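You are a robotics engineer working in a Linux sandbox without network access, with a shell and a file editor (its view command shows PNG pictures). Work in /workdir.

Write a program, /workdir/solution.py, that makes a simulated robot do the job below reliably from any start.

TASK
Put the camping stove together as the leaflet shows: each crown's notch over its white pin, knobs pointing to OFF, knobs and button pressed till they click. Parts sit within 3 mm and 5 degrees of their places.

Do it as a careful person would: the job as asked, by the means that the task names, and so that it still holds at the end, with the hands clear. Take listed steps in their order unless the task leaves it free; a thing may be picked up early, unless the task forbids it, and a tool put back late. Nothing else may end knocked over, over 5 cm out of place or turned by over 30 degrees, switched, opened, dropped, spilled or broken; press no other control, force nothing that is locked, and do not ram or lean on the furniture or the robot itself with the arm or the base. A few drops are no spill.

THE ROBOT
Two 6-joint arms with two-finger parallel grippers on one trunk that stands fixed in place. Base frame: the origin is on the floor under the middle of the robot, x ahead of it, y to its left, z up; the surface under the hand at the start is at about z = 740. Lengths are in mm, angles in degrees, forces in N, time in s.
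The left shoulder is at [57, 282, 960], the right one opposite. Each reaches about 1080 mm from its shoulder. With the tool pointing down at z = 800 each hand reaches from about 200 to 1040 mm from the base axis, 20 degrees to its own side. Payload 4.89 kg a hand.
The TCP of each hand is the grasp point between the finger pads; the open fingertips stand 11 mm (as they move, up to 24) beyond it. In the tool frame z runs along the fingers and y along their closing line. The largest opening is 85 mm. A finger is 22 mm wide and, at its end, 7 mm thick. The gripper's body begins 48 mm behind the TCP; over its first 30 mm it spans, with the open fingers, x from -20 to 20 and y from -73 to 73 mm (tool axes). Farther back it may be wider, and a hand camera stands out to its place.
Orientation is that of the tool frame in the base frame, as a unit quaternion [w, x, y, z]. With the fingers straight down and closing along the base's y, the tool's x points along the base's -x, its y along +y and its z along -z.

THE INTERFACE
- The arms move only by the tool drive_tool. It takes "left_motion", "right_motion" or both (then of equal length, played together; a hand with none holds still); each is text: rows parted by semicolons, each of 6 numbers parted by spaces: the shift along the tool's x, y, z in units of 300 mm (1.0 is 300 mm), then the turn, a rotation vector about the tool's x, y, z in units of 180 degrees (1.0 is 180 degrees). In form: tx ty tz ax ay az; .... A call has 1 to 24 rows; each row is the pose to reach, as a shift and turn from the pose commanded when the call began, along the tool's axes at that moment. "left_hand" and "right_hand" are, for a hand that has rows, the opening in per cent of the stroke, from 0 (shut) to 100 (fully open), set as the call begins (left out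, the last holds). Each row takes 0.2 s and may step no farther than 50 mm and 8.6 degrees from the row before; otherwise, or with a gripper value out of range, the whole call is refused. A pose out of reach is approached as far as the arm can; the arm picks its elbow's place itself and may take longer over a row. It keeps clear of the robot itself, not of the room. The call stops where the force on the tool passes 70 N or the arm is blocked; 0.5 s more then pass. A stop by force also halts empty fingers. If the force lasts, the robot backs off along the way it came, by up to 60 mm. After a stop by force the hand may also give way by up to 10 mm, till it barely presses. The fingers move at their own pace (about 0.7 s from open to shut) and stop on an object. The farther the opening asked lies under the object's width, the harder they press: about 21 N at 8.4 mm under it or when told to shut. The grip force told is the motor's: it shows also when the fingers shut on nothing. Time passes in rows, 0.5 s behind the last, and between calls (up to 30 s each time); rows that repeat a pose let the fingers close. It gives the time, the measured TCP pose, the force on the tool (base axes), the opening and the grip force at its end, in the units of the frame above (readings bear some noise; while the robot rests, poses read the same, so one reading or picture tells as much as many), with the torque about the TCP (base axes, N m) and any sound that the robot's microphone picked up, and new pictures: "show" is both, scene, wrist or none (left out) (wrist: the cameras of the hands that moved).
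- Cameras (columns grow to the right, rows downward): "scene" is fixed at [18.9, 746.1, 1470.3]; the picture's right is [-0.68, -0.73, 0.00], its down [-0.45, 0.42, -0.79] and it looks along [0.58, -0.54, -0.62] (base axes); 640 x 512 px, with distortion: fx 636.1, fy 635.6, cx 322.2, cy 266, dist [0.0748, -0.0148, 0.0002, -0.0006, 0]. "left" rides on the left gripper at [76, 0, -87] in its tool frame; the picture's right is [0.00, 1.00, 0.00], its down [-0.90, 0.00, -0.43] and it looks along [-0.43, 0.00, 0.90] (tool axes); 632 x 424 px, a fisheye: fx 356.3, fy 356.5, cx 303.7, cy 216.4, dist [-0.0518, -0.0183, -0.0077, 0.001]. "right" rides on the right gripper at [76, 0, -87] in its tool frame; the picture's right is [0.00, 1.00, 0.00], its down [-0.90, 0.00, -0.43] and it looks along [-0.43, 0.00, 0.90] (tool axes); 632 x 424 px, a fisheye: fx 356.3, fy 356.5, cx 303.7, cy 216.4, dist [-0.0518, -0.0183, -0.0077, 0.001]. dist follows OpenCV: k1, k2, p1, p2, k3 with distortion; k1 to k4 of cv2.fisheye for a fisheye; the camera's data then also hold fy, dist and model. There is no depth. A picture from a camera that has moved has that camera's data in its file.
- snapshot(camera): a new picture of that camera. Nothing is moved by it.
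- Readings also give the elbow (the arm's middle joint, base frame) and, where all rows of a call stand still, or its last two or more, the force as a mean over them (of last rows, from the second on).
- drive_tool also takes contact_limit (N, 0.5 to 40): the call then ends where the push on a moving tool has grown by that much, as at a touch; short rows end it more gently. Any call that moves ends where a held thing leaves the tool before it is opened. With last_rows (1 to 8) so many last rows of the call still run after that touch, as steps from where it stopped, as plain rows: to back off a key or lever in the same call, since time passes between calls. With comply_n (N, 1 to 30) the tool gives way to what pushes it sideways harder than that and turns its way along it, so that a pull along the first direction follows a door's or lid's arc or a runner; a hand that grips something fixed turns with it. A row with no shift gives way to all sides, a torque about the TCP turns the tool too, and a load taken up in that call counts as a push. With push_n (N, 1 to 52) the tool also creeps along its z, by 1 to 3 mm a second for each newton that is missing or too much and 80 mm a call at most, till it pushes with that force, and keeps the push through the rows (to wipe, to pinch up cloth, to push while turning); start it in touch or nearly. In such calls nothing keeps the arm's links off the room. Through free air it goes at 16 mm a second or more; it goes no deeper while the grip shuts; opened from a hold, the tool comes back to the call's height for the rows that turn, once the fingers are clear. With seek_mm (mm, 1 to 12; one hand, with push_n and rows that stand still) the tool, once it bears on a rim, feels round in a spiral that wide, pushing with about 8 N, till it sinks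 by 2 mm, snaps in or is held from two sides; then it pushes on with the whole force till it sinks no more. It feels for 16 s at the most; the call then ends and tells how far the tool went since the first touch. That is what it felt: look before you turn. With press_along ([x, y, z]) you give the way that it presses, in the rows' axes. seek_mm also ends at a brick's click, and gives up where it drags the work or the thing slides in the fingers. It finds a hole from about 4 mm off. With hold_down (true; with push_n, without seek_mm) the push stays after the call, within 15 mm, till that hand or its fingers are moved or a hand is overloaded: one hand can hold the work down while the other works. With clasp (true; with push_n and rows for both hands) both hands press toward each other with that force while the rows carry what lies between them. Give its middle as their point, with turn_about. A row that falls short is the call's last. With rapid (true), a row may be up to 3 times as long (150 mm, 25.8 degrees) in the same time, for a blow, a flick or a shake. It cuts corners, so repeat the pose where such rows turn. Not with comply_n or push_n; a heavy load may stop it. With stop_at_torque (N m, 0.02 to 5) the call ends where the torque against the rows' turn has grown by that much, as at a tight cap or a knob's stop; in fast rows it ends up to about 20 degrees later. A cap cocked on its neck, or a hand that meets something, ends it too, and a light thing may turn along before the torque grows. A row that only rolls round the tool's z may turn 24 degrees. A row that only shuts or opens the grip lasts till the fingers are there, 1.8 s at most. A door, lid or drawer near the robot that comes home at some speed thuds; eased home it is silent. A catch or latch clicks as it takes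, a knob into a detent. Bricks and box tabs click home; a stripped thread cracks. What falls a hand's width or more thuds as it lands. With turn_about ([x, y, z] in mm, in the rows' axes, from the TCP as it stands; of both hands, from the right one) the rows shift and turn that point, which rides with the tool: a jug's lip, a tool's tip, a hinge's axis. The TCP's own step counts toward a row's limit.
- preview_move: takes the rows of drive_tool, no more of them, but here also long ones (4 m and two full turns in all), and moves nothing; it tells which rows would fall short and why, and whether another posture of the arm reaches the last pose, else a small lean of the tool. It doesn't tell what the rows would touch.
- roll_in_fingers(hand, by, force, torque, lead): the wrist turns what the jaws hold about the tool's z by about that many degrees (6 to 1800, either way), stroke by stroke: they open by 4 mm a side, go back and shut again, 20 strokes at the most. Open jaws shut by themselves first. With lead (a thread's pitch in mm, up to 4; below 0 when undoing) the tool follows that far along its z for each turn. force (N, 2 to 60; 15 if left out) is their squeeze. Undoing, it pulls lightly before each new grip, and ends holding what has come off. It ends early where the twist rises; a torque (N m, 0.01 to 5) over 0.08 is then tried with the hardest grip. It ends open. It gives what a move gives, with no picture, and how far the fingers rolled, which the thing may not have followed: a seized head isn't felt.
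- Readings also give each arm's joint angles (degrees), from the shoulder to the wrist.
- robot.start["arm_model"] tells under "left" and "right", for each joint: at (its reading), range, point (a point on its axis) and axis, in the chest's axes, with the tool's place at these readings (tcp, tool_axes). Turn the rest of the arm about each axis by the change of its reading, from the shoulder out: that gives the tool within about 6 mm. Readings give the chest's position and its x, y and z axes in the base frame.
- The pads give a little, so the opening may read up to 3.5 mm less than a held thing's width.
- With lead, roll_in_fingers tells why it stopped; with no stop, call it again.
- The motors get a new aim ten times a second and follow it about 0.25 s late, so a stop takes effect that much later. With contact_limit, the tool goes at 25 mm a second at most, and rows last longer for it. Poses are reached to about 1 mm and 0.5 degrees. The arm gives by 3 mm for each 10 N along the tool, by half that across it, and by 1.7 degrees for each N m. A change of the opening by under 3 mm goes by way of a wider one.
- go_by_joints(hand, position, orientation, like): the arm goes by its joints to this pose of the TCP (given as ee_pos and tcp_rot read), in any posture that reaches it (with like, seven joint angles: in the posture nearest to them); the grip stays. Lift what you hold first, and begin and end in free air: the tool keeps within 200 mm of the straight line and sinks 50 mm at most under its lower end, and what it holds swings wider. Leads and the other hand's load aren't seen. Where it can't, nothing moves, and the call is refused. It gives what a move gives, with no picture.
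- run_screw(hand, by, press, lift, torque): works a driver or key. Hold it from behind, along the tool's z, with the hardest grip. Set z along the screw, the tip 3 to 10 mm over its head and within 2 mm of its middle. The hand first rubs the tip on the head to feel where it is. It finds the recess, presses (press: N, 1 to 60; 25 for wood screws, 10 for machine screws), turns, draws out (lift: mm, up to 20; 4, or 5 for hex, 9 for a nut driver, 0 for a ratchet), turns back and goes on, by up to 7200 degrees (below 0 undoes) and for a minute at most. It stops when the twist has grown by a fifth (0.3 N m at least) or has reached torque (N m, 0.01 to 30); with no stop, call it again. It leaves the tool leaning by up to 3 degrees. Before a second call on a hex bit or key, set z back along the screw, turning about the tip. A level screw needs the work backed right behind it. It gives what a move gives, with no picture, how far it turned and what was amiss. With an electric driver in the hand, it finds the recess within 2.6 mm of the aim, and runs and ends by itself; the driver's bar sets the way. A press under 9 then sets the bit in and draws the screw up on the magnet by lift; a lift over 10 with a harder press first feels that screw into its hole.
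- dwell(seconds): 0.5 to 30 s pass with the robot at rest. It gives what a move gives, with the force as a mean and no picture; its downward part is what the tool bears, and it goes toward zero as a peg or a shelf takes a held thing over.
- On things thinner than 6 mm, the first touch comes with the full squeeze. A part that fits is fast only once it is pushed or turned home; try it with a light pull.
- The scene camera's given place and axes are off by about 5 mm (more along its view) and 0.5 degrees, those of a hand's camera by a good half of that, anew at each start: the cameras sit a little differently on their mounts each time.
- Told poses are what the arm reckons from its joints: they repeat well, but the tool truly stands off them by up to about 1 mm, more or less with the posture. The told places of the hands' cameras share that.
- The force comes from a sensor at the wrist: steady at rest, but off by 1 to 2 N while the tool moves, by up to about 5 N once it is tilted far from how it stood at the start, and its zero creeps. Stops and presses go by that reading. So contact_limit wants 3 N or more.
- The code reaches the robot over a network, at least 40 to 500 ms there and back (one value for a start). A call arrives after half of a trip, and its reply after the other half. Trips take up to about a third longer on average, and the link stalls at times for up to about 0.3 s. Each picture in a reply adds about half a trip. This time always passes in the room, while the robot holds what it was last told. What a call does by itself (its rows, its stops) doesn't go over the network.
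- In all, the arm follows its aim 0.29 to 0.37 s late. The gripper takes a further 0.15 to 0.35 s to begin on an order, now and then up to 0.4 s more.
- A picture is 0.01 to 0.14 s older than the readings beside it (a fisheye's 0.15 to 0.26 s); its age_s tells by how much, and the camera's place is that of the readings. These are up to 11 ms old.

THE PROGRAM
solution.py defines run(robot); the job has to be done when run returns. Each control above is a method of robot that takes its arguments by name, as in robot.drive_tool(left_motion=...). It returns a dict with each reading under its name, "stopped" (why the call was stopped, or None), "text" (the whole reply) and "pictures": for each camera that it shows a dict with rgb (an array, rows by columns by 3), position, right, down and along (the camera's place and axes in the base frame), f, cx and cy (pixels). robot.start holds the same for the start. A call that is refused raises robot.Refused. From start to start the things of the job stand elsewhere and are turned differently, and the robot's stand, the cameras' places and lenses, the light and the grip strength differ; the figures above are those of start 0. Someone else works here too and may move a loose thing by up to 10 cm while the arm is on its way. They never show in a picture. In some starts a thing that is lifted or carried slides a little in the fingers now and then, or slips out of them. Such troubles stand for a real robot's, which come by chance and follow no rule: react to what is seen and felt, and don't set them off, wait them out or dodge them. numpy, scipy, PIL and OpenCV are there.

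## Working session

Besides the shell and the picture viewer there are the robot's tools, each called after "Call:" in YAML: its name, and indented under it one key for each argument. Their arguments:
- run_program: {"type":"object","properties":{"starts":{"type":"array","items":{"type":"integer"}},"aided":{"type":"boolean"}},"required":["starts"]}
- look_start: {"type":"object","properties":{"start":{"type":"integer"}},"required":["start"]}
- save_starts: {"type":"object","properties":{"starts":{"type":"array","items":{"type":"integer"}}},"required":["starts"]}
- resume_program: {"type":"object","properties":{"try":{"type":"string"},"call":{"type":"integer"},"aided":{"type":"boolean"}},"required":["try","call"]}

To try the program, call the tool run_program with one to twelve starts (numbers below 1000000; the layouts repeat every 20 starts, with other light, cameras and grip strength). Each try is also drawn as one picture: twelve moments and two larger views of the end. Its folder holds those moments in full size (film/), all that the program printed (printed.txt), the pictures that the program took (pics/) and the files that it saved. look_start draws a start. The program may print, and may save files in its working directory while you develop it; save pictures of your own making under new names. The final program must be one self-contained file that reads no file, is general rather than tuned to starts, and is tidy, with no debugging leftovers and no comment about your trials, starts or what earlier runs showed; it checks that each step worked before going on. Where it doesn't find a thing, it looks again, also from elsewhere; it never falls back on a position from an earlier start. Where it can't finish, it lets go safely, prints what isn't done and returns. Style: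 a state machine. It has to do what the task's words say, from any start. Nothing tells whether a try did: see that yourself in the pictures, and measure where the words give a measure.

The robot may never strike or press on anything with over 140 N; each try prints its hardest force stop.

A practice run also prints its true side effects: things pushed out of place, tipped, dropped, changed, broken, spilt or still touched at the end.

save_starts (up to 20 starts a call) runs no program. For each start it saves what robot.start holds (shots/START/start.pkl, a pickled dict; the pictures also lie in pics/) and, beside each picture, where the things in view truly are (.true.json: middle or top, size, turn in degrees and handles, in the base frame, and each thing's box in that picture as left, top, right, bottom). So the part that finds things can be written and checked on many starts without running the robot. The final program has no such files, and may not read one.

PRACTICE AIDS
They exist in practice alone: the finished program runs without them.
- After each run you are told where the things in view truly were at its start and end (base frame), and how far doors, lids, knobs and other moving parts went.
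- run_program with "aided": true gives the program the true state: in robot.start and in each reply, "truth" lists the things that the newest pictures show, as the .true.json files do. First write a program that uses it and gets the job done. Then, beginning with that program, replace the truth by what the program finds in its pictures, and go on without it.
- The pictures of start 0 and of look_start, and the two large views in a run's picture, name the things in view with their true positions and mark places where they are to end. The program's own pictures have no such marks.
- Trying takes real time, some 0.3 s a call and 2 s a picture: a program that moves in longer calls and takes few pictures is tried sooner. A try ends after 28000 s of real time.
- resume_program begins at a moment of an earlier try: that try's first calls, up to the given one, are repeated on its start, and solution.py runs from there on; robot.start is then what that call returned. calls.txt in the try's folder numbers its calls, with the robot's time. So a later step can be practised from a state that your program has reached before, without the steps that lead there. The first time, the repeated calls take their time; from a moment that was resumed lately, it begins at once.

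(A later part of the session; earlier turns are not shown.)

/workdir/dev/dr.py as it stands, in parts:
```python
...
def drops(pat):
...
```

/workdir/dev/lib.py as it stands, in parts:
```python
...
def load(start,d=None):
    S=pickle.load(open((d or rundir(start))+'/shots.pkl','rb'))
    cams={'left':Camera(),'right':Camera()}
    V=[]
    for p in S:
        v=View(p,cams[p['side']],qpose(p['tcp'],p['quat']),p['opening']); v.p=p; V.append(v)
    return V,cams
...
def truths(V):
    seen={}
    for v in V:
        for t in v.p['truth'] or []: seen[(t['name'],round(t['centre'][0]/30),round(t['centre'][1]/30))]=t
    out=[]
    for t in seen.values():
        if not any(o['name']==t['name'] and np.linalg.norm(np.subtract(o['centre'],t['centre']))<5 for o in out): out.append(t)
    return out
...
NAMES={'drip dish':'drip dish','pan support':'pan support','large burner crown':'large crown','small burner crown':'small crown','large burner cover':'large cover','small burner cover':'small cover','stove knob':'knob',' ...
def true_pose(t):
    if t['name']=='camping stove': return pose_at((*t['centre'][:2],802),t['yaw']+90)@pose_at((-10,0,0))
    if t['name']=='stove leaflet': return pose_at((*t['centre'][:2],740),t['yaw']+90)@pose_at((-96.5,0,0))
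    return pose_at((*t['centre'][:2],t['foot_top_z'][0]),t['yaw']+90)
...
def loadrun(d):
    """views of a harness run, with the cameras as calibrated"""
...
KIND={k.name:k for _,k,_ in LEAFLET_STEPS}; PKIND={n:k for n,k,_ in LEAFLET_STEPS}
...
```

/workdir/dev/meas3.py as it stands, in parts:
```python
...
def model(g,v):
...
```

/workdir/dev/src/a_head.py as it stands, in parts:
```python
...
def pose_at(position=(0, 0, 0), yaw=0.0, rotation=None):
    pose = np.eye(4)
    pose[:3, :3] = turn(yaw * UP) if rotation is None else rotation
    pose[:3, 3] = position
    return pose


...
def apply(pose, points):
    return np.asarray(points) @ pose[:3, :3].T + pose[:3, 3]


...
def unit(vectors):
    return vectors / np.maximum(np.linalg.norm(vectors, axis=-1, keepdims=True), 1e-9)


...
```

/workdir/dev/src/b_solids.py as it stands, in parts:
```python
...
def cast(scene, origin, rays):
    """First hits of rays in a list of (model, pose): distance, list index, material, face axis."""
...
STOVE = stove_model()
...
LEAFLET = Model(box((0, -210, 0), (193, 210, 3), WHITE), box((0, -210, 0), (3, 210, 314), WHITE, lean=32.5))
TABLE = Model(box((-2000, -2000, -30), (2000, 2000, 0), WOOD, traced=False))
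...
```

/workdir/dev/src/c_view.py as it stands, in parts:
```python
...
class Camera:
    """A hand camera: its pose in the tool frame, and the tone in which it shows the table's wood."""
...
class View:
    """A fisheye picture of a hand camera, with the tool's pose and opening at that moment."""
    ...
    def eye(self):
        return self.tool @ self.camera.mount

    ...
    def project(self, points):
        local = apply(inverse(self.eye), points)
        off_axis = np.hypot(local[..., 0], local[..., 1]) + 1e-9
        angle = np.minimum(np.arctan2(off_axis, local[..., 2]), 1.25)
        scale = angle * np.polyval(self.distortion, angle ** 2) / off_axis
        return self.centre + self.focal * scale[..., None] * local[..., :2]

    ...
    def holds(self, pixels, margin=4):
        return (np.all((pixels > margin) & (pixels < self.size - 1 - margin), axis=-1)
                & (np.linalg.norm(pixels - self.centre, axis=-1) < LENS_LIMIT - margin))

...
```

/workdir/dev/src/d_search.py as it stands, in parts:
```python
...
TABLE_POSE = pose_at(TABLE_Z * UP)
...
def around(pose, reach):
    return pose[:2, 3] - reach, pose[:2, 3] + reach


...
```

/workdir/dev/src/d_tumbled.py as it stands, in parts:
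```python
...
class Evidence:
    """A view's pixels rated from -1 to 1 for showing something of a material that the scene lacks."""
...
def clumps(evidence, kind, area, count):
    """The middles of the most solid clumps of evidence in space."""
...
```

```bash
cd /workdir/dev; cat > u9.py <<'EOF'
from dr import *
import pickle
# collect the drop cases into one file, and report on the clump stage
cases=[]; cache={}
for d,part,at,res,t,stove,idx in drops('013*'):
    k=PKIND[part]
    if t is None: continue
    if d not in cache: cache={d:loadrun(d)[0]}
    V=[cache[d][i] for i in idx]; st=V[0].st; T=truths(V)
    others=[(NAMES[u['name']],true_pose(u)) for u in T if u['name'] in NAMES and u['tilt']<5 and np.linalg.norm(np.subtract(u['centre'],t['centre']))>3]
    cases.append(dict(run=d[-2:],kind=k.name,t=t,at=apply(stove,at),stove=stove,leaflet=st['leaflet'],others=others,views=[(v.p,v.camera.mount,v.camera.wood,v.tool) for v in V]))
pickle.dump(cases,open('drops.pkl','wb'))
EOF
cat > dc.py <<'EOF'
from lib import *
def cases(only=None):
    for n,c in enumerate(pickle.load(open('/workdir/dev/drops.pkl','rb'))):
        if only and not any(o==str(n) or o in c['kind'] for o in only.split(',')): continue
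        V=[View(p,Camera(m,w),tool,p['opening']) for p,m,w,tool in c['views']]
        scene=[(STOVE,c['stove']),(LEAFLET,c['leaflet']),(TABLE,TABLE_POSE)]+[(KIND[a].model,P) for a,P in c['others']]
        yield n,c,KIND[c['kind']],V,scene
EOF
cat > u10.py <<'EOF'
from dc import *
ims=[]
for n,c,k,V,scene in cases(sys.argv[1] if len(sys.argv)>1 else None):
    E=[Evidence(v,k.model.shapes[0].material,scene) for v in V]; C=np.array(c['t']['centre'],float)
    cl=clumps(E,k,around(pose_at(c['at']),300),5); ds=[np.linalg.norm(x-C) for x in cl]
    if ds and min(ds[:2])<8+k.radius/3: continue
    seen=[bool(v.holds(v.project(C),8) and cast([v.hand],v.eye[:3,3],unit(C-v.eye[:3,3])[None])[1][0]<0) for v in V]
    print(n,c['run'],k.name,'off %.0f'%np.linalg.norm((C-c['at'])[:2]),np.array(seen)*1,np.round(ds))
EOF
export OMP_NUM_THREADS=1; python3 u9.py; timeout 500 python3 u10.py
```

```text
8 13 knob off 183 [1 1 1] [150. 301. 144. 168. 262.]
10 14 drip dish off 52 [1 1 1] [236. 245. 234. 220. 274.]
17 14 pan support off 62 [1 1 1] [369. 286. 415. 335. 346.]
18 14 knob off 121 [1 1 1] [422. 411. 395. 435. 421.]
19 14 igniter button off 350 [0 0 0] []
24 15 small cover off 177 [1 1 1] [319. 136.   9. 108.  92.]
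25 15 pan support off 23 [1 1 1] [ 86. 127.  28. 119.  70.]
28 16 drip dish off 66 [1 1 1] [260. 264. 277. 287.  13.]
31 16 small crown off 54 [1 1 1] [265. 285. 246.  11.]
35 16 pan support off 62 [1 1 1] [ 40. 219.  85.  41.  44.]
36 16 knob off 162 [1 1 1] [252. 106.   3. 433.  94.]
43 17 small cover off 46 [1 1 1] [293. 343. 318. 363. 393.]
44 17 pan support off 151 [1 1 1] [297. 293. 405. 309.  11.]
45 17 knob off 33 [1 1 1] [193. 241. 252. 195.   6.]
47 18 drip dish off 45 [1 1 1] [30. 63. 41. 46. 50.]
51 18 pan support off 74 [1 1 1] [302. 242. 354. 220. 307.]
52 18 pan support off 85 [1 1 1] [225. 182. 256. 190. 237.]
53 18 knob off 49 [1 1 1] [318. 342. 311. 291. 329.]
```

```bash
cd /workdir; ls; ls dev dev/src; wc -l dev/src/*; cat dev/build.sh
```

```text
dev
pics
runs
shots
solution.py
start0
dev:
base.py
build.sh
camvar.py
col.py
dc.py
dr.py
drops.pkl
ed1.py
ed2.py
ed3.py
ed4.py
ed5.py
ed6.py
ed7.py
ex1.py
ex2.py
ex3.py
ex4.py
g1.pkl
g2.pkl
g3.pkl
lay.py
lib.py
m.png
m2.png
m3.png
m4.png
m5.png
meas1.py
meas2.py
meas3.py
meas4.py
mont.py
o1.txt
o2.txt
pl.sh
plotlay.py
pm.py
sc0.png
sc12.png
sc16.png
sc4.png
sc8.png
sm.py
src
sub.py
t1.py
t2.py
t3.py
t4.py
t4r.py
t5.py
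t6.py
t7.py
t8.py
t9.py
truth.py
u1.py
u10.py
u2.py
u3.py
u4.py
u5.py
u6.py
u7.py
u8.py
u9.py
vis0.py
z_harness.py
z_survey.py

dev/src:
a_head.py
b_solids.py
c_view.py
d_search.py
d_tumbled.py
e_parts.py
f_arm.py
g_plan.py
h_job.py
  121 dev/src/a_head.py
  230 dev/src/b_solids.py
  228 dev/src/c_view.py
  253 dev/src/d_search.py
  109 dev/src/d_tumbled.py
  104 dev/src/e_parts.py
   98 dev/src/f_arm.py
  254 dev/src/g_plan.py
  422 dev/src/h_job.py
 1819 total
#!/bin/bash
# build.sh [dev]
cd /workdir
python3 - "$@" <<'PY'
import glob,sys
s='\n\n\n'.join(open(f).read().strip('\n') for f in sorted(glob.glob('dev/src/[a-y]_*.py')))+'\n'
if 'dev' in sys.argv[1:]: s+=open('dev/z_harness.py').read().replace('__DROP__',sys.argv[2] if len(sys.argv)>2 else 'False')
open('solution.py','w').write(s); compile(s,'solution.py','exec'); print(s.count('\n'),'lines')
PY
```

```bash
cd /workdir/dev/src; cat a_head.py b_solids.py c_view.py
```

```text
"""Puts a two-burner camping stove together with a two-armed robot.

The job runs as a state machine (class Job). It surveys the table with the hand
cameras, calibrates them, and then takes the parts in the leaflet's order: drip
dishes, crowns, covers, pan supports, knobs, igniter button. Things are located
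by fitting the outlines of simple solid models to the pictures.

Lengths are in mm, angles in degrees, forces in N. A pose is a 4 x 4 matrix.
"""
import copy
import heapq
import itertools
import re
from dataclasses import dataclass, field
from enum import Enum, auto
from functools import cached_property, lru_cache
from typing import Callable

import cv2
import numpy as np
from scipy import ndimage
from scipy.optimize import least_squares
from scipy.spatial.transform import Rotation

# --------------------------------------------------------------------------
# Poses
# --------------------------------------------------------------------------

UP = np.array([0.0, 0.0, 1.0])
DOWN = np.diag([-1.0, 1.0, -1.0])


def turn(vector):
    """Rotation matrix of a rotation vector."""
    return Rotation.from_rotvec(vector, degrees=True).as_matrix()


def turn_vector(rotation):
    return Rotation.from_matrix(rotation).as_rotvec(degrees=True)


def pose_at(position=(0, 0, 0), yaw=0.0, rotation=None):
    pose = np.eye(4)
    pose[:3, :3] = turn(yaw * UP) if rotation is None else rotation
    pose[:3, 3] = position
    return pose


def inverse(pose):
    return np.linalg.inv(pose)


def apply(pose, points):
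    return np.asarray(points) @ pose[:3, :3].T + pose[:3, 3]


def shifted(pose, shift):
    return pose_at(pose[:3, 3] + shift, rotation=pose[:3, :3])


def raised(pose, height):
    return shifted(pose, height * UP)


def nudged(pose, step):
    """The pose shifted by step[:3] and turned about its origin by step[3:]."""
    return pose_at(pose[:3, 3] + step[:3], rotation=turn(step[3:]) @ pose[:3, :3])


def step_between(first, second):
    """The step that nudges the first pose into the second."""
    return np.r_[second[:3, 3] - first[:3, 3], turn_vector(second[:3, :3] @ first[:3, :3].T)]


def wrapped(angle, period=360.0):
    return (angle + period / 2) % period - period / 2


def yaw_of(pose):
    return np.degrees(np.arctan2(pose[1, 0], pose[0, 0]))


def tilt_of(pose):
    return np.degrees(np.arccos(np.clip(pose[2, 2], -1, 1)))


def levelled(pose):
    return pose_at(pose[:3, 3], yaw_of(pose))


def tool_pose(position, yaw=0.0, lean=(0.0, 0.0)):
    """Fingers down. At yaw 0 the camera is on the -x side; a lean (0, -a) points them to +x."""
    return pose_at(position, rotation=turn(yaw * UP) @ turn((*lean, 0)) @ DOWN)


def yaw_and_lean(tool):
    x, y, z, w = Rotation.from_matrix(tool[:3, :3] @ DOWN).as_quat()
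    yaw = wrapped(2 * np.degrees(np.arctan2(z, w)))
    return yaw, turn_vector(turn(-yaw * UP) @ tool[:3, :3] @ DOWN)[:2]


def gap_between(first, second):
    """Distance of two poses as seen from above."""
    return np.linalg.norm(first[:2, 3] - second[:2, 3])


def unit(vectors):
    return vectors / np.maximum(np.linalg.norm(vectors, axis=-1, keepdims=True), 1e-9)


def grid(*axes):
    """All combinations of the given values, one per row."""
    return np.stack(np.meshgrid(*axes, indexing="ij"), -1).reshape(-1, len(axes)).astype(float)


def spread(half, pitch):
    """Evenly spaced values from -half to half, zero among them."""
    count = int(np.ceil(half / pitch))
    return np.linspace(-half, half, 2 * count + 1)


# --------------------------------------------------------------------------
# Solid models
# --------------------------------------------------------------------------

NOTHING, WOOD, RED, CREAM, STEEL, BRASS, BLACK, ORANGE, WHITE, HAND = range(10)
EDGE_PITCH = 1.5


class Shape:
    """A box or an upright cylinder, less the shapes that are cut out of it."""

    def __init__(self, is_round, low, high, material, yaw=0.0, lean=0.0, cuts=(), traced=True):
        low, high = np.array(low, float), np.array(high, float)
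        self.is_round, self.material, self.cuts, self.traced = is_round, material, cuts, traced
        self.half = (high - low) / 2
        self.pose = pose_at(rotation=turn(yaw * UP) @ turn((0, lean, 0))) @ pose_at((low + high) / 2)
        self.to_local = inverse(self.pose)

    def placed(self, pose):
        """A copy of the shape, moved by a pose."""
        shape = copy.copy(self)
        shape.pose, shape.to_local = pose @ self.pose, inverse(pose @ self.pose)
        shape.cuts = tuple(cut.placed(pose) for cut in self.cuts)
        return shape

    def span(self, origin, rays):
        """Where rays enter and leave the uncut shape, and the axes of those two faces."""
        start = apply(self.to_local, origin) / self.half
        along = rays @ self.to_local[:3, :3].T / self.half
        along[np.abs(along) < 1e-9] = 1e-9
        a, b = (-1 - start) / along, (1 - start) / along
        near, far = np.minimum(a, b), np.maximum(a, b)
        if self.is_round:
            square = along[:, 0] ** 2 + along[:, 1] ** 2
            middle = -(along[:, :2] @ start[:2]) / square
            half = middle ** 2 - (start[:2] @ start[:2] - 1) / square
            half = np.where(half > 0, np.sqrt(np.abs(half)), -np.inf)
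            near[:, :2], far[:, :2] = (middle - half)[:, None], (middle + half)[:, None]
        return near.max(1), far.min(1), near.argmax(1), far.argmin(1)

    def hit(self, origin, rays):
        """Distance to the first hit of each ray (inf for none) and the axis of the face hit."""
        enter, leave, face, _ = self.span(origin, rays)
        spans = [cut.span(origin, rays) for cut in self.cuts]
        for cut_enter, cut_leave, _, cut_face in spans + spans[:-1]:
            within = (cut_enter <= enter + 1e-6) & (enter < cut_leave)
            enter, face = np.where(within, cut_leave, enter), np.where(within, cut_face, face)
        return np.where((enter < leave - 1e-6) & (enter > 0), enter, np.inf), face

    def distance(self, points, topless=False):
        """Signed distance of points from the shape. Cuts are open at the top."""
        local = apply(self.to_local, points)
        over = np.abs(local) - self.half
        if topless:
            over[:, 2] = -local[:, 2] - self.half[2]
        if self.is_round:
            over = np.stack([np.hypot(local[:, 0], local[:, 1]) - self.half[0], over[:, 2]], 1)
        uncut = np.linalg.norm(np.maximum(over, 0), axis=1) + np.minimum(over.max(1), 0)
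        return np.max([uncut, *(-cut.distance(points, True) for cut in self.cuts)], axis=0)

    def edges(self, pitch):
        """Points along the shape's edges, and the edges' directions there."""
        points, tangents = [], []
        if self.is_round:
            count = max(12, int(2 * np.pi * self.half[0] / pitch))
            angles = np.arange(count) * 2 * np.pi / count
            for end in (-1, 1):
                points.append(np.c_[np.cos(angles), np.sin(angles), np.full(count, end)])
                tangents.append(np.c_[-np.sin(angles), np.cos(angles), np.zeros(count)])
        else:
            for axis, a, b in itertools.product(range(3), (-1, 1), (-1, 1)):
                count = int(round(2 * self.half[axis] / pitch))
                along = (np.arange(count) + 0.5) * 2 / max(count, 1) - 1
                points.append(np.roll(np.c_[along, np.full(count, a), np.full(count, b)], axis, 1))
                tangents.append(np.tile(np.eye(3)[axis], (count, 1)))
        return (apply(self.pose, np.vstack(points) * self.half),
                unit(np.vstack(tangents) * self.half) @ self.pose[:3, :3].T)

    def flanks(self, eye):
        """Points along the two side lines of a cylinder as seen from the eye, and directions."""
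        x, y, _ = apply(self.to_local, eye)
        count = int(2 * self.half[2] / EDGE_PITCH)
        if not self.is_round or count < 3 or np.hypot(x, y) < 1.5 * self.half[0]:
            return np.empty((0, 3)), np.empty((0, 3))
        angles = np.arctan2(y, x) + np.array([-1, 1]) * np.arccos(self.half[0] / np.hypot(x, y))
        angle, height = grid(angles, np.linspace(-0.8, 0.8, count)).T
        points = np.c_[np.cos(angle), np.sin(angle), height] * self.half
        return apply(self.pose, points), np.tile(UP, (len(points), 1))


def box(low, high, material=NOTHING, **options):
    return Shape(False, low, high, material, **options)


def cylinder(radius, bottom, top, material=NOTHING, at=(0, 0), **options):
    radii = np.broadcast_to(radius, 2)
    return Shape(True, [*(at - radii), bottom], [*(at + radii), top], material, **options)


class Model:
    """A rigid thing made of shapes."""

    def __init__(self, *shapes, pitch=EDGE_PITCH):
        self.shapes, self.pitch = shapes, pitch
        corners = np.vstack([apply(s.pose, grid(*[(-1, 1)] * 3) * s.half) for s in shapes])
        self.low, self.high = corners.min(0), corners.max(0)
        self.middle = (self.low + self.high) / 2
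        self.extent = np.linalg.norm(self.high - self.middle)

    @cached_property
    def edges(self):
        return [part.edges(self.pitch) for shape in self.shapes if shape.traced
                for part in (shape, *shape.cuts)]

    @cached_property
    def skin(self):
        """Points on the model, for keeping it clear of other things."""
        return np.vstack([shape.edges(10.0)[0] for shape in self.shapes])

    def outline(self, eye):
        """Points and directions of all lines that may show to the eye."""
        lines = self.edges + [shape.flanks(eye) for shape in self.shapes if shape.traced]
        return np.vstack([p for p, _ in lines]), np.vstack([t for _, t in lines])

    def distance(self, points):
        return np.min([shape.distance(points) for shape in self.shapes], axis=0)


def cast(scene, origin, rays):
    """First hits of rays in a list of (model, pose): distance, list index, material, face axis."""
    depth = np.full(len(rays), np.inf)
    owner, material, face = (np.full(len(rays), value) for value in (-1, NOTHING, 0))
    for index, (model, pose) in enumerate(scene):
        middle = apply(pose, model.middle) - origin
        near = np.flatnonzero(middle @ middle - (rays @ middle) ** 2 < model.extent ** 2)
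        if len(near) == 0:
            continue
        local_origin, local_rays = apply(inverse(pose), origin), rays[near] @ pose[:3, :3]
        for shape in model.shapes:
            distance, axis = shape.hit(local_origin, local_rays)
            first = distance < depth[near]
            where = near[first]
            depth[where], face[where] = distance[first], axis[first]
            owner[where], material[where] = index, shape.material
    return depth, owner, material, face


# The stove's origin is in the middle of its top, with x towards its back.
STOVE_HEIGHT = 62.0
BURNER_X, STEM_X, SIDE_Y = 35.0, -85.0, 95.0
PRONGS = (45, 135, 225, 315)


def stove_model():
    shapes = [box((-125, -190, -STOVE_HEIGHT), (125, 190, -0.2), RED, traced=False),
              box((125, -145, -42), (145, -125, -26), BRASS, traced=False),
              box((-116.1, -170, -0.2), (-50, 170, 0), CREAM)]
    for y, cup in ((SIDE_Y, 23.0), (-SIDE_Y, 17.0)):
        shapes += [cylinder(32.4, 1.2, 1.8, STEEL, (BURNER_X, y)),
                   cylinder(cup, 0, 14, STEEL, (BURNER_X, y), traced=False),
                   cylinder(2.5, 0, 22, WHITE, (BURNER_X - cup - 3, y), traced=False),
                   cylinder((6.9, 4.15), 0, 0.05, ORANGE, (STEM_X - 0.1, y + 30)),
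                   cylinder((3.9, 2.55), 0, 0.05, ORANGE, (STEM_X - 20.1, y + 24))]
    shapes += [cylinder(3, 0, 14, BRASS, (STEM_X, y), traced=False) for y in (SIDE_Y, 0, -SIDE_Y)]
    return Model(*shapes, pitch=2.5)


def crown_model(radius):
    """The notch lies on the -x side."""
    recess = cylinder(radius - 8.2, 12.6, 21.1)
    notch = box((-radius - 1, -0.184 * radius, 9), (5.5 - radius, 0.184 * radius, 21.1))
    return Model(cylinder(radius + 0.4, 9, 21.1, BRASS, cuts=(recess, notch)),
                 cylinder(radius - 10.5, 0, 9, BRASS, traced=False))


def cover_model(radius):
    return Model(cylinder(radius, 6, 12.3, BLACK),
                 cylinder(radius - 11, 0, 6, BLACK, traced=False))


def support_model():
    shapes = [cylinder(65, 0, 7.7, BLACK, cuts=(cylinder(57.4, 0, 7.7),))]
    for yaw in PRONGS:
        shapes += [box((28.2, -2.3, 40.4), (69.6, 2.3, 49.1), BLACK, yaw=yaw),
                   box((60.1, -2.3, 0), (69.6, 2.3, 40.4), BLACK, yaw=yaw)]
    return Model(*shapes, pitch=2.5)


STOVE = stove_model()
DISH = Model(cylinder(56, 0, 16, STEEL, cuts=(cylinder(53.8, 2.7, 16), cylinder(33.5, 0, 2.7))),
             pitch=2.5)
KNOB = Model(cylinder(17.8, 0, 10.2, BLACK), box((-16.2, -5.5, 10.2), (16.2, 5.5, 26.9), BLACK),
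             box((1.7, -1.5, 26.9), (15.5, 1.5, 27.1), WHITE), pitch=1.2)
BUTTON = Model(cylinder(10.4, 0, 15.7, ORANGE), cylinder(8.5, 15.7, 18, ORANGE), pitch=1.2)
LEAFLET = Model(box((0, -210, 0), (193, 210, 3), WHITE), box((0, -210, 0), (3, 210, 314), WHITE, lean=32.5))
TABLE = Model(box((-2000, -2000, -30), (2000, 2000, 0), WOOD, traced=False))


def fingertip(opening):
    """How far the fingertips stand beyond the TCP; the fingers swing on links."""
    return np.sqrt(57.5 ** 2 - (opening / 2 - 5.5) ** 2) - 33.0


@lru_cache(maxsize=None)
def hand_model(opening):
    """The gripper and its camera in the tool frame. Only the pads' faces are exact."""
    inner, tip = opening / 2, fingertip(opening)
    rough = [((-20, -73, -78), (20, 73, -48)), ((30, -25, -125), (105, 25, -72))]
    finger = [((-11, inner, tip - 37.5), (11, inner + 7, tip)),
              ((-9, inner + 7, tip - 37.5), (9, inner + 14, tip - 8)),
              ((-20, inner - 1, -50), (20, inner + 33, tip - 35))]
    shapes = [cylinder(45, -240, -78, HAND, traced=False)]
    shapes += [box(*corners, HAND, traced=False) for corners in rough]
    for yaw in (0, 180):
        shapes.append(box((-11, inner, tip - 37.5), (11, inner + 0.02, tip), HAND, yaw=yaw))
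        shapes += [box(*corners, HAND, yaw=yaw, traced=False) for corners in finger]
    return Model(*shapes)


def separation(first, second, horizon=40.0):
    """Distance between two placed models, each given as (model, pose), up to the horizon."""
    nearest = horizon
    for (model, pose), (other, other_pose) in ((first, second), (second, first)):
        points = apply(inverse(pose) @ other_pose, other.skin)
        points = points[np.all((points > model.low - nearest) & (points < model.high + nearest), axis=1)]
        if len(points):
            nearest = min(nearest, model.distance(points).min())
    return nearest


# --------------------------------------------------------------------------
# Pictures and the fitting of models to them
# --------------------------------------------------------------------------

NOMINAL_MOUNT = pose_at((76, 0, -87), rotation=turn((0, -25.53, 0)) @ turn((0, 0, 90)))
DARK_LEVEL = 8.0
LENS_LIMIT = 330.0

# A tone is a log colour told as (shade, red over green, green over blue), less that of the wood.
TO_TONE = np.array([[1 / 3, 1 / 3, 1 / 3], [1, -1, 0], [0, 1, -1]], np.float32)
TONES, TONE_SPREADS = np.array([
    [(-0.20, 0.00, 0.00), (0.60, 0.300, 0.300)],    # anything else
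    [(-0.05, 0.00, 0.00), (0.28, 0.022, 0.025)],    # wood
    [(-0.40, 0.48, -0.09), (0.30, 0.150, 0.040)],   # red
    [(0.28, -0.08, -0.04), (0.20, 0.025, 0.025)],   # cream
    [(-0.12, -0.07, -0.09), (0.24, 0.025, 0.030)],  # steel
    [(-0.25, 0.07, 0.23), (0.30, 0.040, 0.070)],    # brass
    [(-0.70, -0.07, -0.16), (0.20, 0.030, 0.045)],  # black
    [(-0.20, 0.34, 0.25), (0.30, 0.080, 0.100)],    # orange
    [(0.25, -0.07, -0.07), (0.22, 0.025, 0.030)],   # white
], np.float32).transpose(1, 0, 2)
LOG_COLOURS = np.vstack([TONES, TONES[BLACK]]) @ np.linalg.inv(TO_TONE).T


@dataclass
class Camera:
    """A hand camera: its pose in the tool frame, and the tone in which it shows the table's wood."""
    mount: np.ndarray = field(default_factory=NOMINAL_MOUNT.copy)
    wood: np.ndarray = field(default_factory=lambda: np.zeros(3, np.float32))


class View:
    """A fisheye picture of a hand camera, with the tool's pose and opening at that moment."""

    def __init__(self, picture, camera, tool, opening):
        self.camera, self.tool = camera, tool
        self.hand = (hand_model(round(opening * 5) / 5), tool)
        self.focal = np.array([picture["f"], picture["fy"]])
        self.centre = np.array([picture["cx"], picture["cy"]])
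        self.distortion = np.r_[np.asarray(picture["dist"])[::-1], 1.0]
        self.raw = np.asarray(picture["rgb"])
        self.size = np.array(self.raw.shape[1::-1])

    @property
    def eye(self):
        return self.tool @ self.camera.mount

    @cached_property
    def rgb(self):
        return cv2.GaussianBlur(self.raw.astype(np.float32), (0, 0), 0.7)

    @cached_property
    def log(self):
        return np.log(cv2.GaussianBlur(self.rgb, (0, 0), 0.8) + DARK_LEVEL)

    @cached_property
    def slopes(self):
        """Change of the log colour over 3 px, along columns and along rows."""
        return np.stack([cv2.Sobel(self.log, cv2.CV_32F, *order) * 3 / 8
                         for order in ((1, 0), (0, 1))], 2)

    @cached_property
    def likeness(self):
        """For each pixel and material, from 0 to 1, how well the one's tone speaks for the other."""
        tones = self.log @ TO_TONE.T - self.camera.wood
        density = np.stack([np.exp(-0.5 * (((tones - tone) / sigma) ** 2).sum(-1)) / sigma.prod()
                            for tone, sigma in zip(TONES, TONE_SPREADS)], -1) + 1e-9
        density[..., NOTHING] *= 5
        density[..., STEEL] = np.maximum(density[..., STEEL], 0.5 * density[..., WHITE])
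        return density / density.max(-1, keepdims=True)

    def project(self, points):
        local = apply(inverse(self.eye), points)
        off_axis = np.hypot(local[..., 0], local[..., 1]) + 1e-9
        angle = np.minimum(np.arctan2(off_axis, local[..., 2]), 1.25)
        scale = angle * np.polyval(self.distortion, angle ** 2) / off_axis
        return self.centre + self.focal * scale[..., None] * local[..., :2]

    def rays(self, pixels):
        flat = (pixels - self.centre) / self.focal
        radius = np.minimum(np.linalg.norm(flat, axis=-1), 0.98) + 1e-9
        angle = radius
        for _ in range(10):
            angle = radius / np.polyval(self.distortion, angle ** 2)
        return np.c_[unit(flat) * np.sin(angle)[:, None], np.cos(angle)] @ self.eye[:3, :3].T

    def holds(self, pixels, margin=4):
        return (np.all((pixels > margin) & (pixels < self.size - 1 - margin), axis=-1)
                & (np.linalg.norm(pixels - self.centre, axis=-1) < LENS_LIMIT - margin))

    def sample(self, image, pixels):
        """Values of an image at a two-dimensional array of pixels."""
        pixels = pixels.astype(np.float32)
        return cv2.remap(image, pixels[..., 0], pixels[..., 1], cv2.INTER_LINEAR,
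                         borderMode=cv2.BORDER_REPLICATE)

    def lookup(self, image, pixels):
        """Values of an image at the nearest whole pixels."""
        pixels = np.clip(np.round(pixels).astype(int), 0, self.size - 1)
        return image[pixels[..., 1], pixels[..., 0]]

    def render(self, scene):
        """Images of how the hand and a scene would show: distance, height and material."""
        columns, rows = (np.arange(1.5, size, 4) for size in self.size)
        eye, rays = self.eye[:3, 3], self.rays(grid(columns, rows))
        depth, _, material, _ = cast([self.hand, *scene], eye, rays)
        depth = np.minimum(depth, 1e4)
        return [cv2.resize(values.reshape(len(columns), -1).T.astype(np.float32), self.size,
                           interpolation=cv2.INTER_NEAREST)
                for values in (depth, eye[2] + depth * rays[:, 2], material)]

    def depths(self, scene):
        """An image of the distance to the hand and the scene, their borders a little widened."""
        return cv2.erode(self.render(scene)[0], np.ones((5, 5)))

    def motion(self, points, pivot):
        """Pixel motion of points for each of the six parts of a step about the pivot."""
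        pixels = self.project(points)
        by_shift = np.stack([self.project(points + 0.1 * axis) - pixels for axis in np.eye(3)], -1)
        by_turn = np.cross((points - pivot)[:, None], by_shift) * np.radians(1)
        return np.concatenate([by_shift, by_turn], -1) * 10


class Outline:
    """The edges that a model is expected to show in a view, and what they should look like."""

    def __init__(self, view, model, pose, others):
        eye = view.eye[:3, 3]
        points, tangents = model.outline(apply(inverse(pose), eye))
        points, tangents = apply(pose, points), tangents @ pose[:3, :3].T
        pixels = view.project(points)
        normals = unit(view.project(points + 0.1 * tangents) - pixels)[:, ::-1] * (1, -1)

        offsets = np.array([-0.7, 0.7, -3.0, 3.0])[:, None, None]
        rays = view.rays((pixels + offsets * normals).reshape(-1, 2))
        scene = [(model, pose), *others]
        depth, owner, material, face = (a.reshape(4, -1) for a in cast(scene, eye, rays))
        behind = np.linalg.norm(points - eye, axis=1) - np.minimum(depth[:2], 1e4)
        own = (owner[:2] == 0) & (np.abs(behind) < 6)
        keep = own.any(0) & (behind.min(0) < 1) & (behind.max(0) < 6) & view.holds(pixels)
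        keep &= ~((material == HAND) & (owner != 0)).any(0)

        contrast = LOG_COLOURS[material[1]] - LOG_COLOURS[material[0]]
        shade = contrast.mean(1)
        tint = contrast - shade[:, None]
        border = (np.abs(shade) > 0.5) | (np.linalg.norm(tint, axis=1) > 0.1)
        crease = (np.isin(material[0], (STEEL, BRASS)) & (material[0] == material[1])
                  & ((face[0] != face[1]) | (np.abs(behind[0] - behind[1]) > 2)))
        keep &= border | crease

        self.view, self.pose = view, pose
        self.points, self.pixels, self.normals = points[keep], pixels[keep], normals[keep]
        self.shade = (np.sign(shade) * (np.abs(shade) > 0.5))[keep]
        self.tint = (tint / np.maximum(np.linalg.norm(tint, axis=1), 0.15)[:, None])[keep]
        self.motion = view.motion(self.points, pose[:3, 3])

    def __len__(self):
        return len(self.points)

    def response(self, change):
        """How much changes of log colour (points x samples x 3) look like the expected edges."""
        shade = change.mean(-1)
        shade = np.where(self.shade[:, None] == 0, 0.6 * np.abs(shade), self.shade[:, None] * shade)
        return shade + np.einsum("nsc,nc->ns", change, self.tint)

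    def sweep(self, poses):
        """For each of many poses near the outline's own, how well the picture supports it."""
        moves = np.asarray(poses) @ inverse(self.pose)
        pixels = self.view.project(np.einsum("sij,nj->nsi", moves[:, :3, :3], self.points) + moves[:, :3, 3])
        change = np.einsum("nsic,ni->nsc", self.view.lookup(self.view.slopes, pixels), self.normals)
        response = np.maximum(self.response(change), 0)
        return (response / (response + 0.12)).mean(0)

    def measure(self, reach):
        """Offset (px) and strength of the best edge across each point, within the reach."""
        offsets = np.arange(-reach - 1.5, reach + 1.6, 0.5)
        line = self.pixels[:, None] + offsets[:, None] * self.normals[:, None]
        along = self.normals[:, None, ::-1] * (1, -1)
        profile = np.mean([self.view.sample(self.view.rgb, line + k * along) for k in (-1, 0, 1)], 0)
        profile = profile / (profile.mean(1, keepdims=True) + DARK_LEVEL)
        response = self.response(profile[:, 4:] - profile[:, :-4])
        before, here, after = response[:, :-2], response[:, 1:-1], response[:, 2:]
        offsets = offsets[3:-3]
        peaks = np.where((here >= before) & (here > after), here, 0)
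        best = np.arange(len(self)), (peaks / (1 + (offsets / reach) ** 2)).argmax(1)
        curve = np.minimum(before[best] - 2 * here[best] + after[best], -1e-6)
        return offsets[best[1]] + np.clip(0.25 * (before - after)[best] / curve, -0.3, 0.3), peaks[best]


@dataclass
class Fit:
    pose: np.ndarray
    support: float = 0.0                # share of the expected edges that were found
    count: int = 0                      # edge points found
    information: np.ndarray = field(default_factory=lambda: np.zeros((6, 6)))
    quality: float = 0.0                # of a part's fit, by its edges and its colours


def leeway(sigmas, axes=np.eye(3), pivot=(0, 0, 0)):
    """Information matrix of a step with these sigmas along the axes, and about the axes at a pivot."""
    frame = np.kron(np.eye(2), axes.T)
    frame[:3, 3:] = axes.T @ np.cross(np.eye(3), pivot).T * np.radians(1)
    return frame.T @ np.diag(np.asarray(sigmas, float) ** -2) @ frame


def fit(views, model, pose, others, prior, doubt):
    """Refines a pose that may be off by doubt (mm) till the model's outline lies on the edges."""
    result = Fit(pose)
    scale = max([view.focal[0] / np.linalg.norm(view.eye[:3, 3] - pose[:3, 3]) for view in views] + [0])
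    for reach in [*np.geomspace(np.clip(doubt * scale, 2, 12), 1.5, 3), 1.5]:
        hands = [[] if model is view.hand[0] else [view.hand] for view in views]
        outlines = [Outline(v, model, result.pose, hand + others) for v, hand in zip(views, hands)]
        outlines = [outline for outline in outlines if len(outline)]
        if sum(map(len, outlines)) < 10:
            return Fit(result.pose)
        offset, strength = np.hstack([outline.measure(reach) for outline in outlines])
        jacobian = np.vstack([np.einsum("ni,nij->nj", o.normals, o.motion) for o in outlines])
        trust = np.clip((strength - 0.03) / 0.12, 0, 1)
        pull, step = prior @ step_between(result.pose, pose), np.zeros(6)
        for width in np.geomspace(reach, max(0.4, reach / 5), 6):
            weights = trust / (1 + ((offset - jacobian @ step) / width) ** 2) ** 2
            information = jacobian.T @ (weights[:, None] * jacobian)
            step = np.linalg.solve(information + prior, jacobian.T @ (weights * offset) + pull)
        found = (strength > 0.05) & (np.abs(offset - jacobian @ step) < 1.0)
        result = Fit(nudged(result.pose, step), found.mean(), int(found.sum()), information)
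    return result
```

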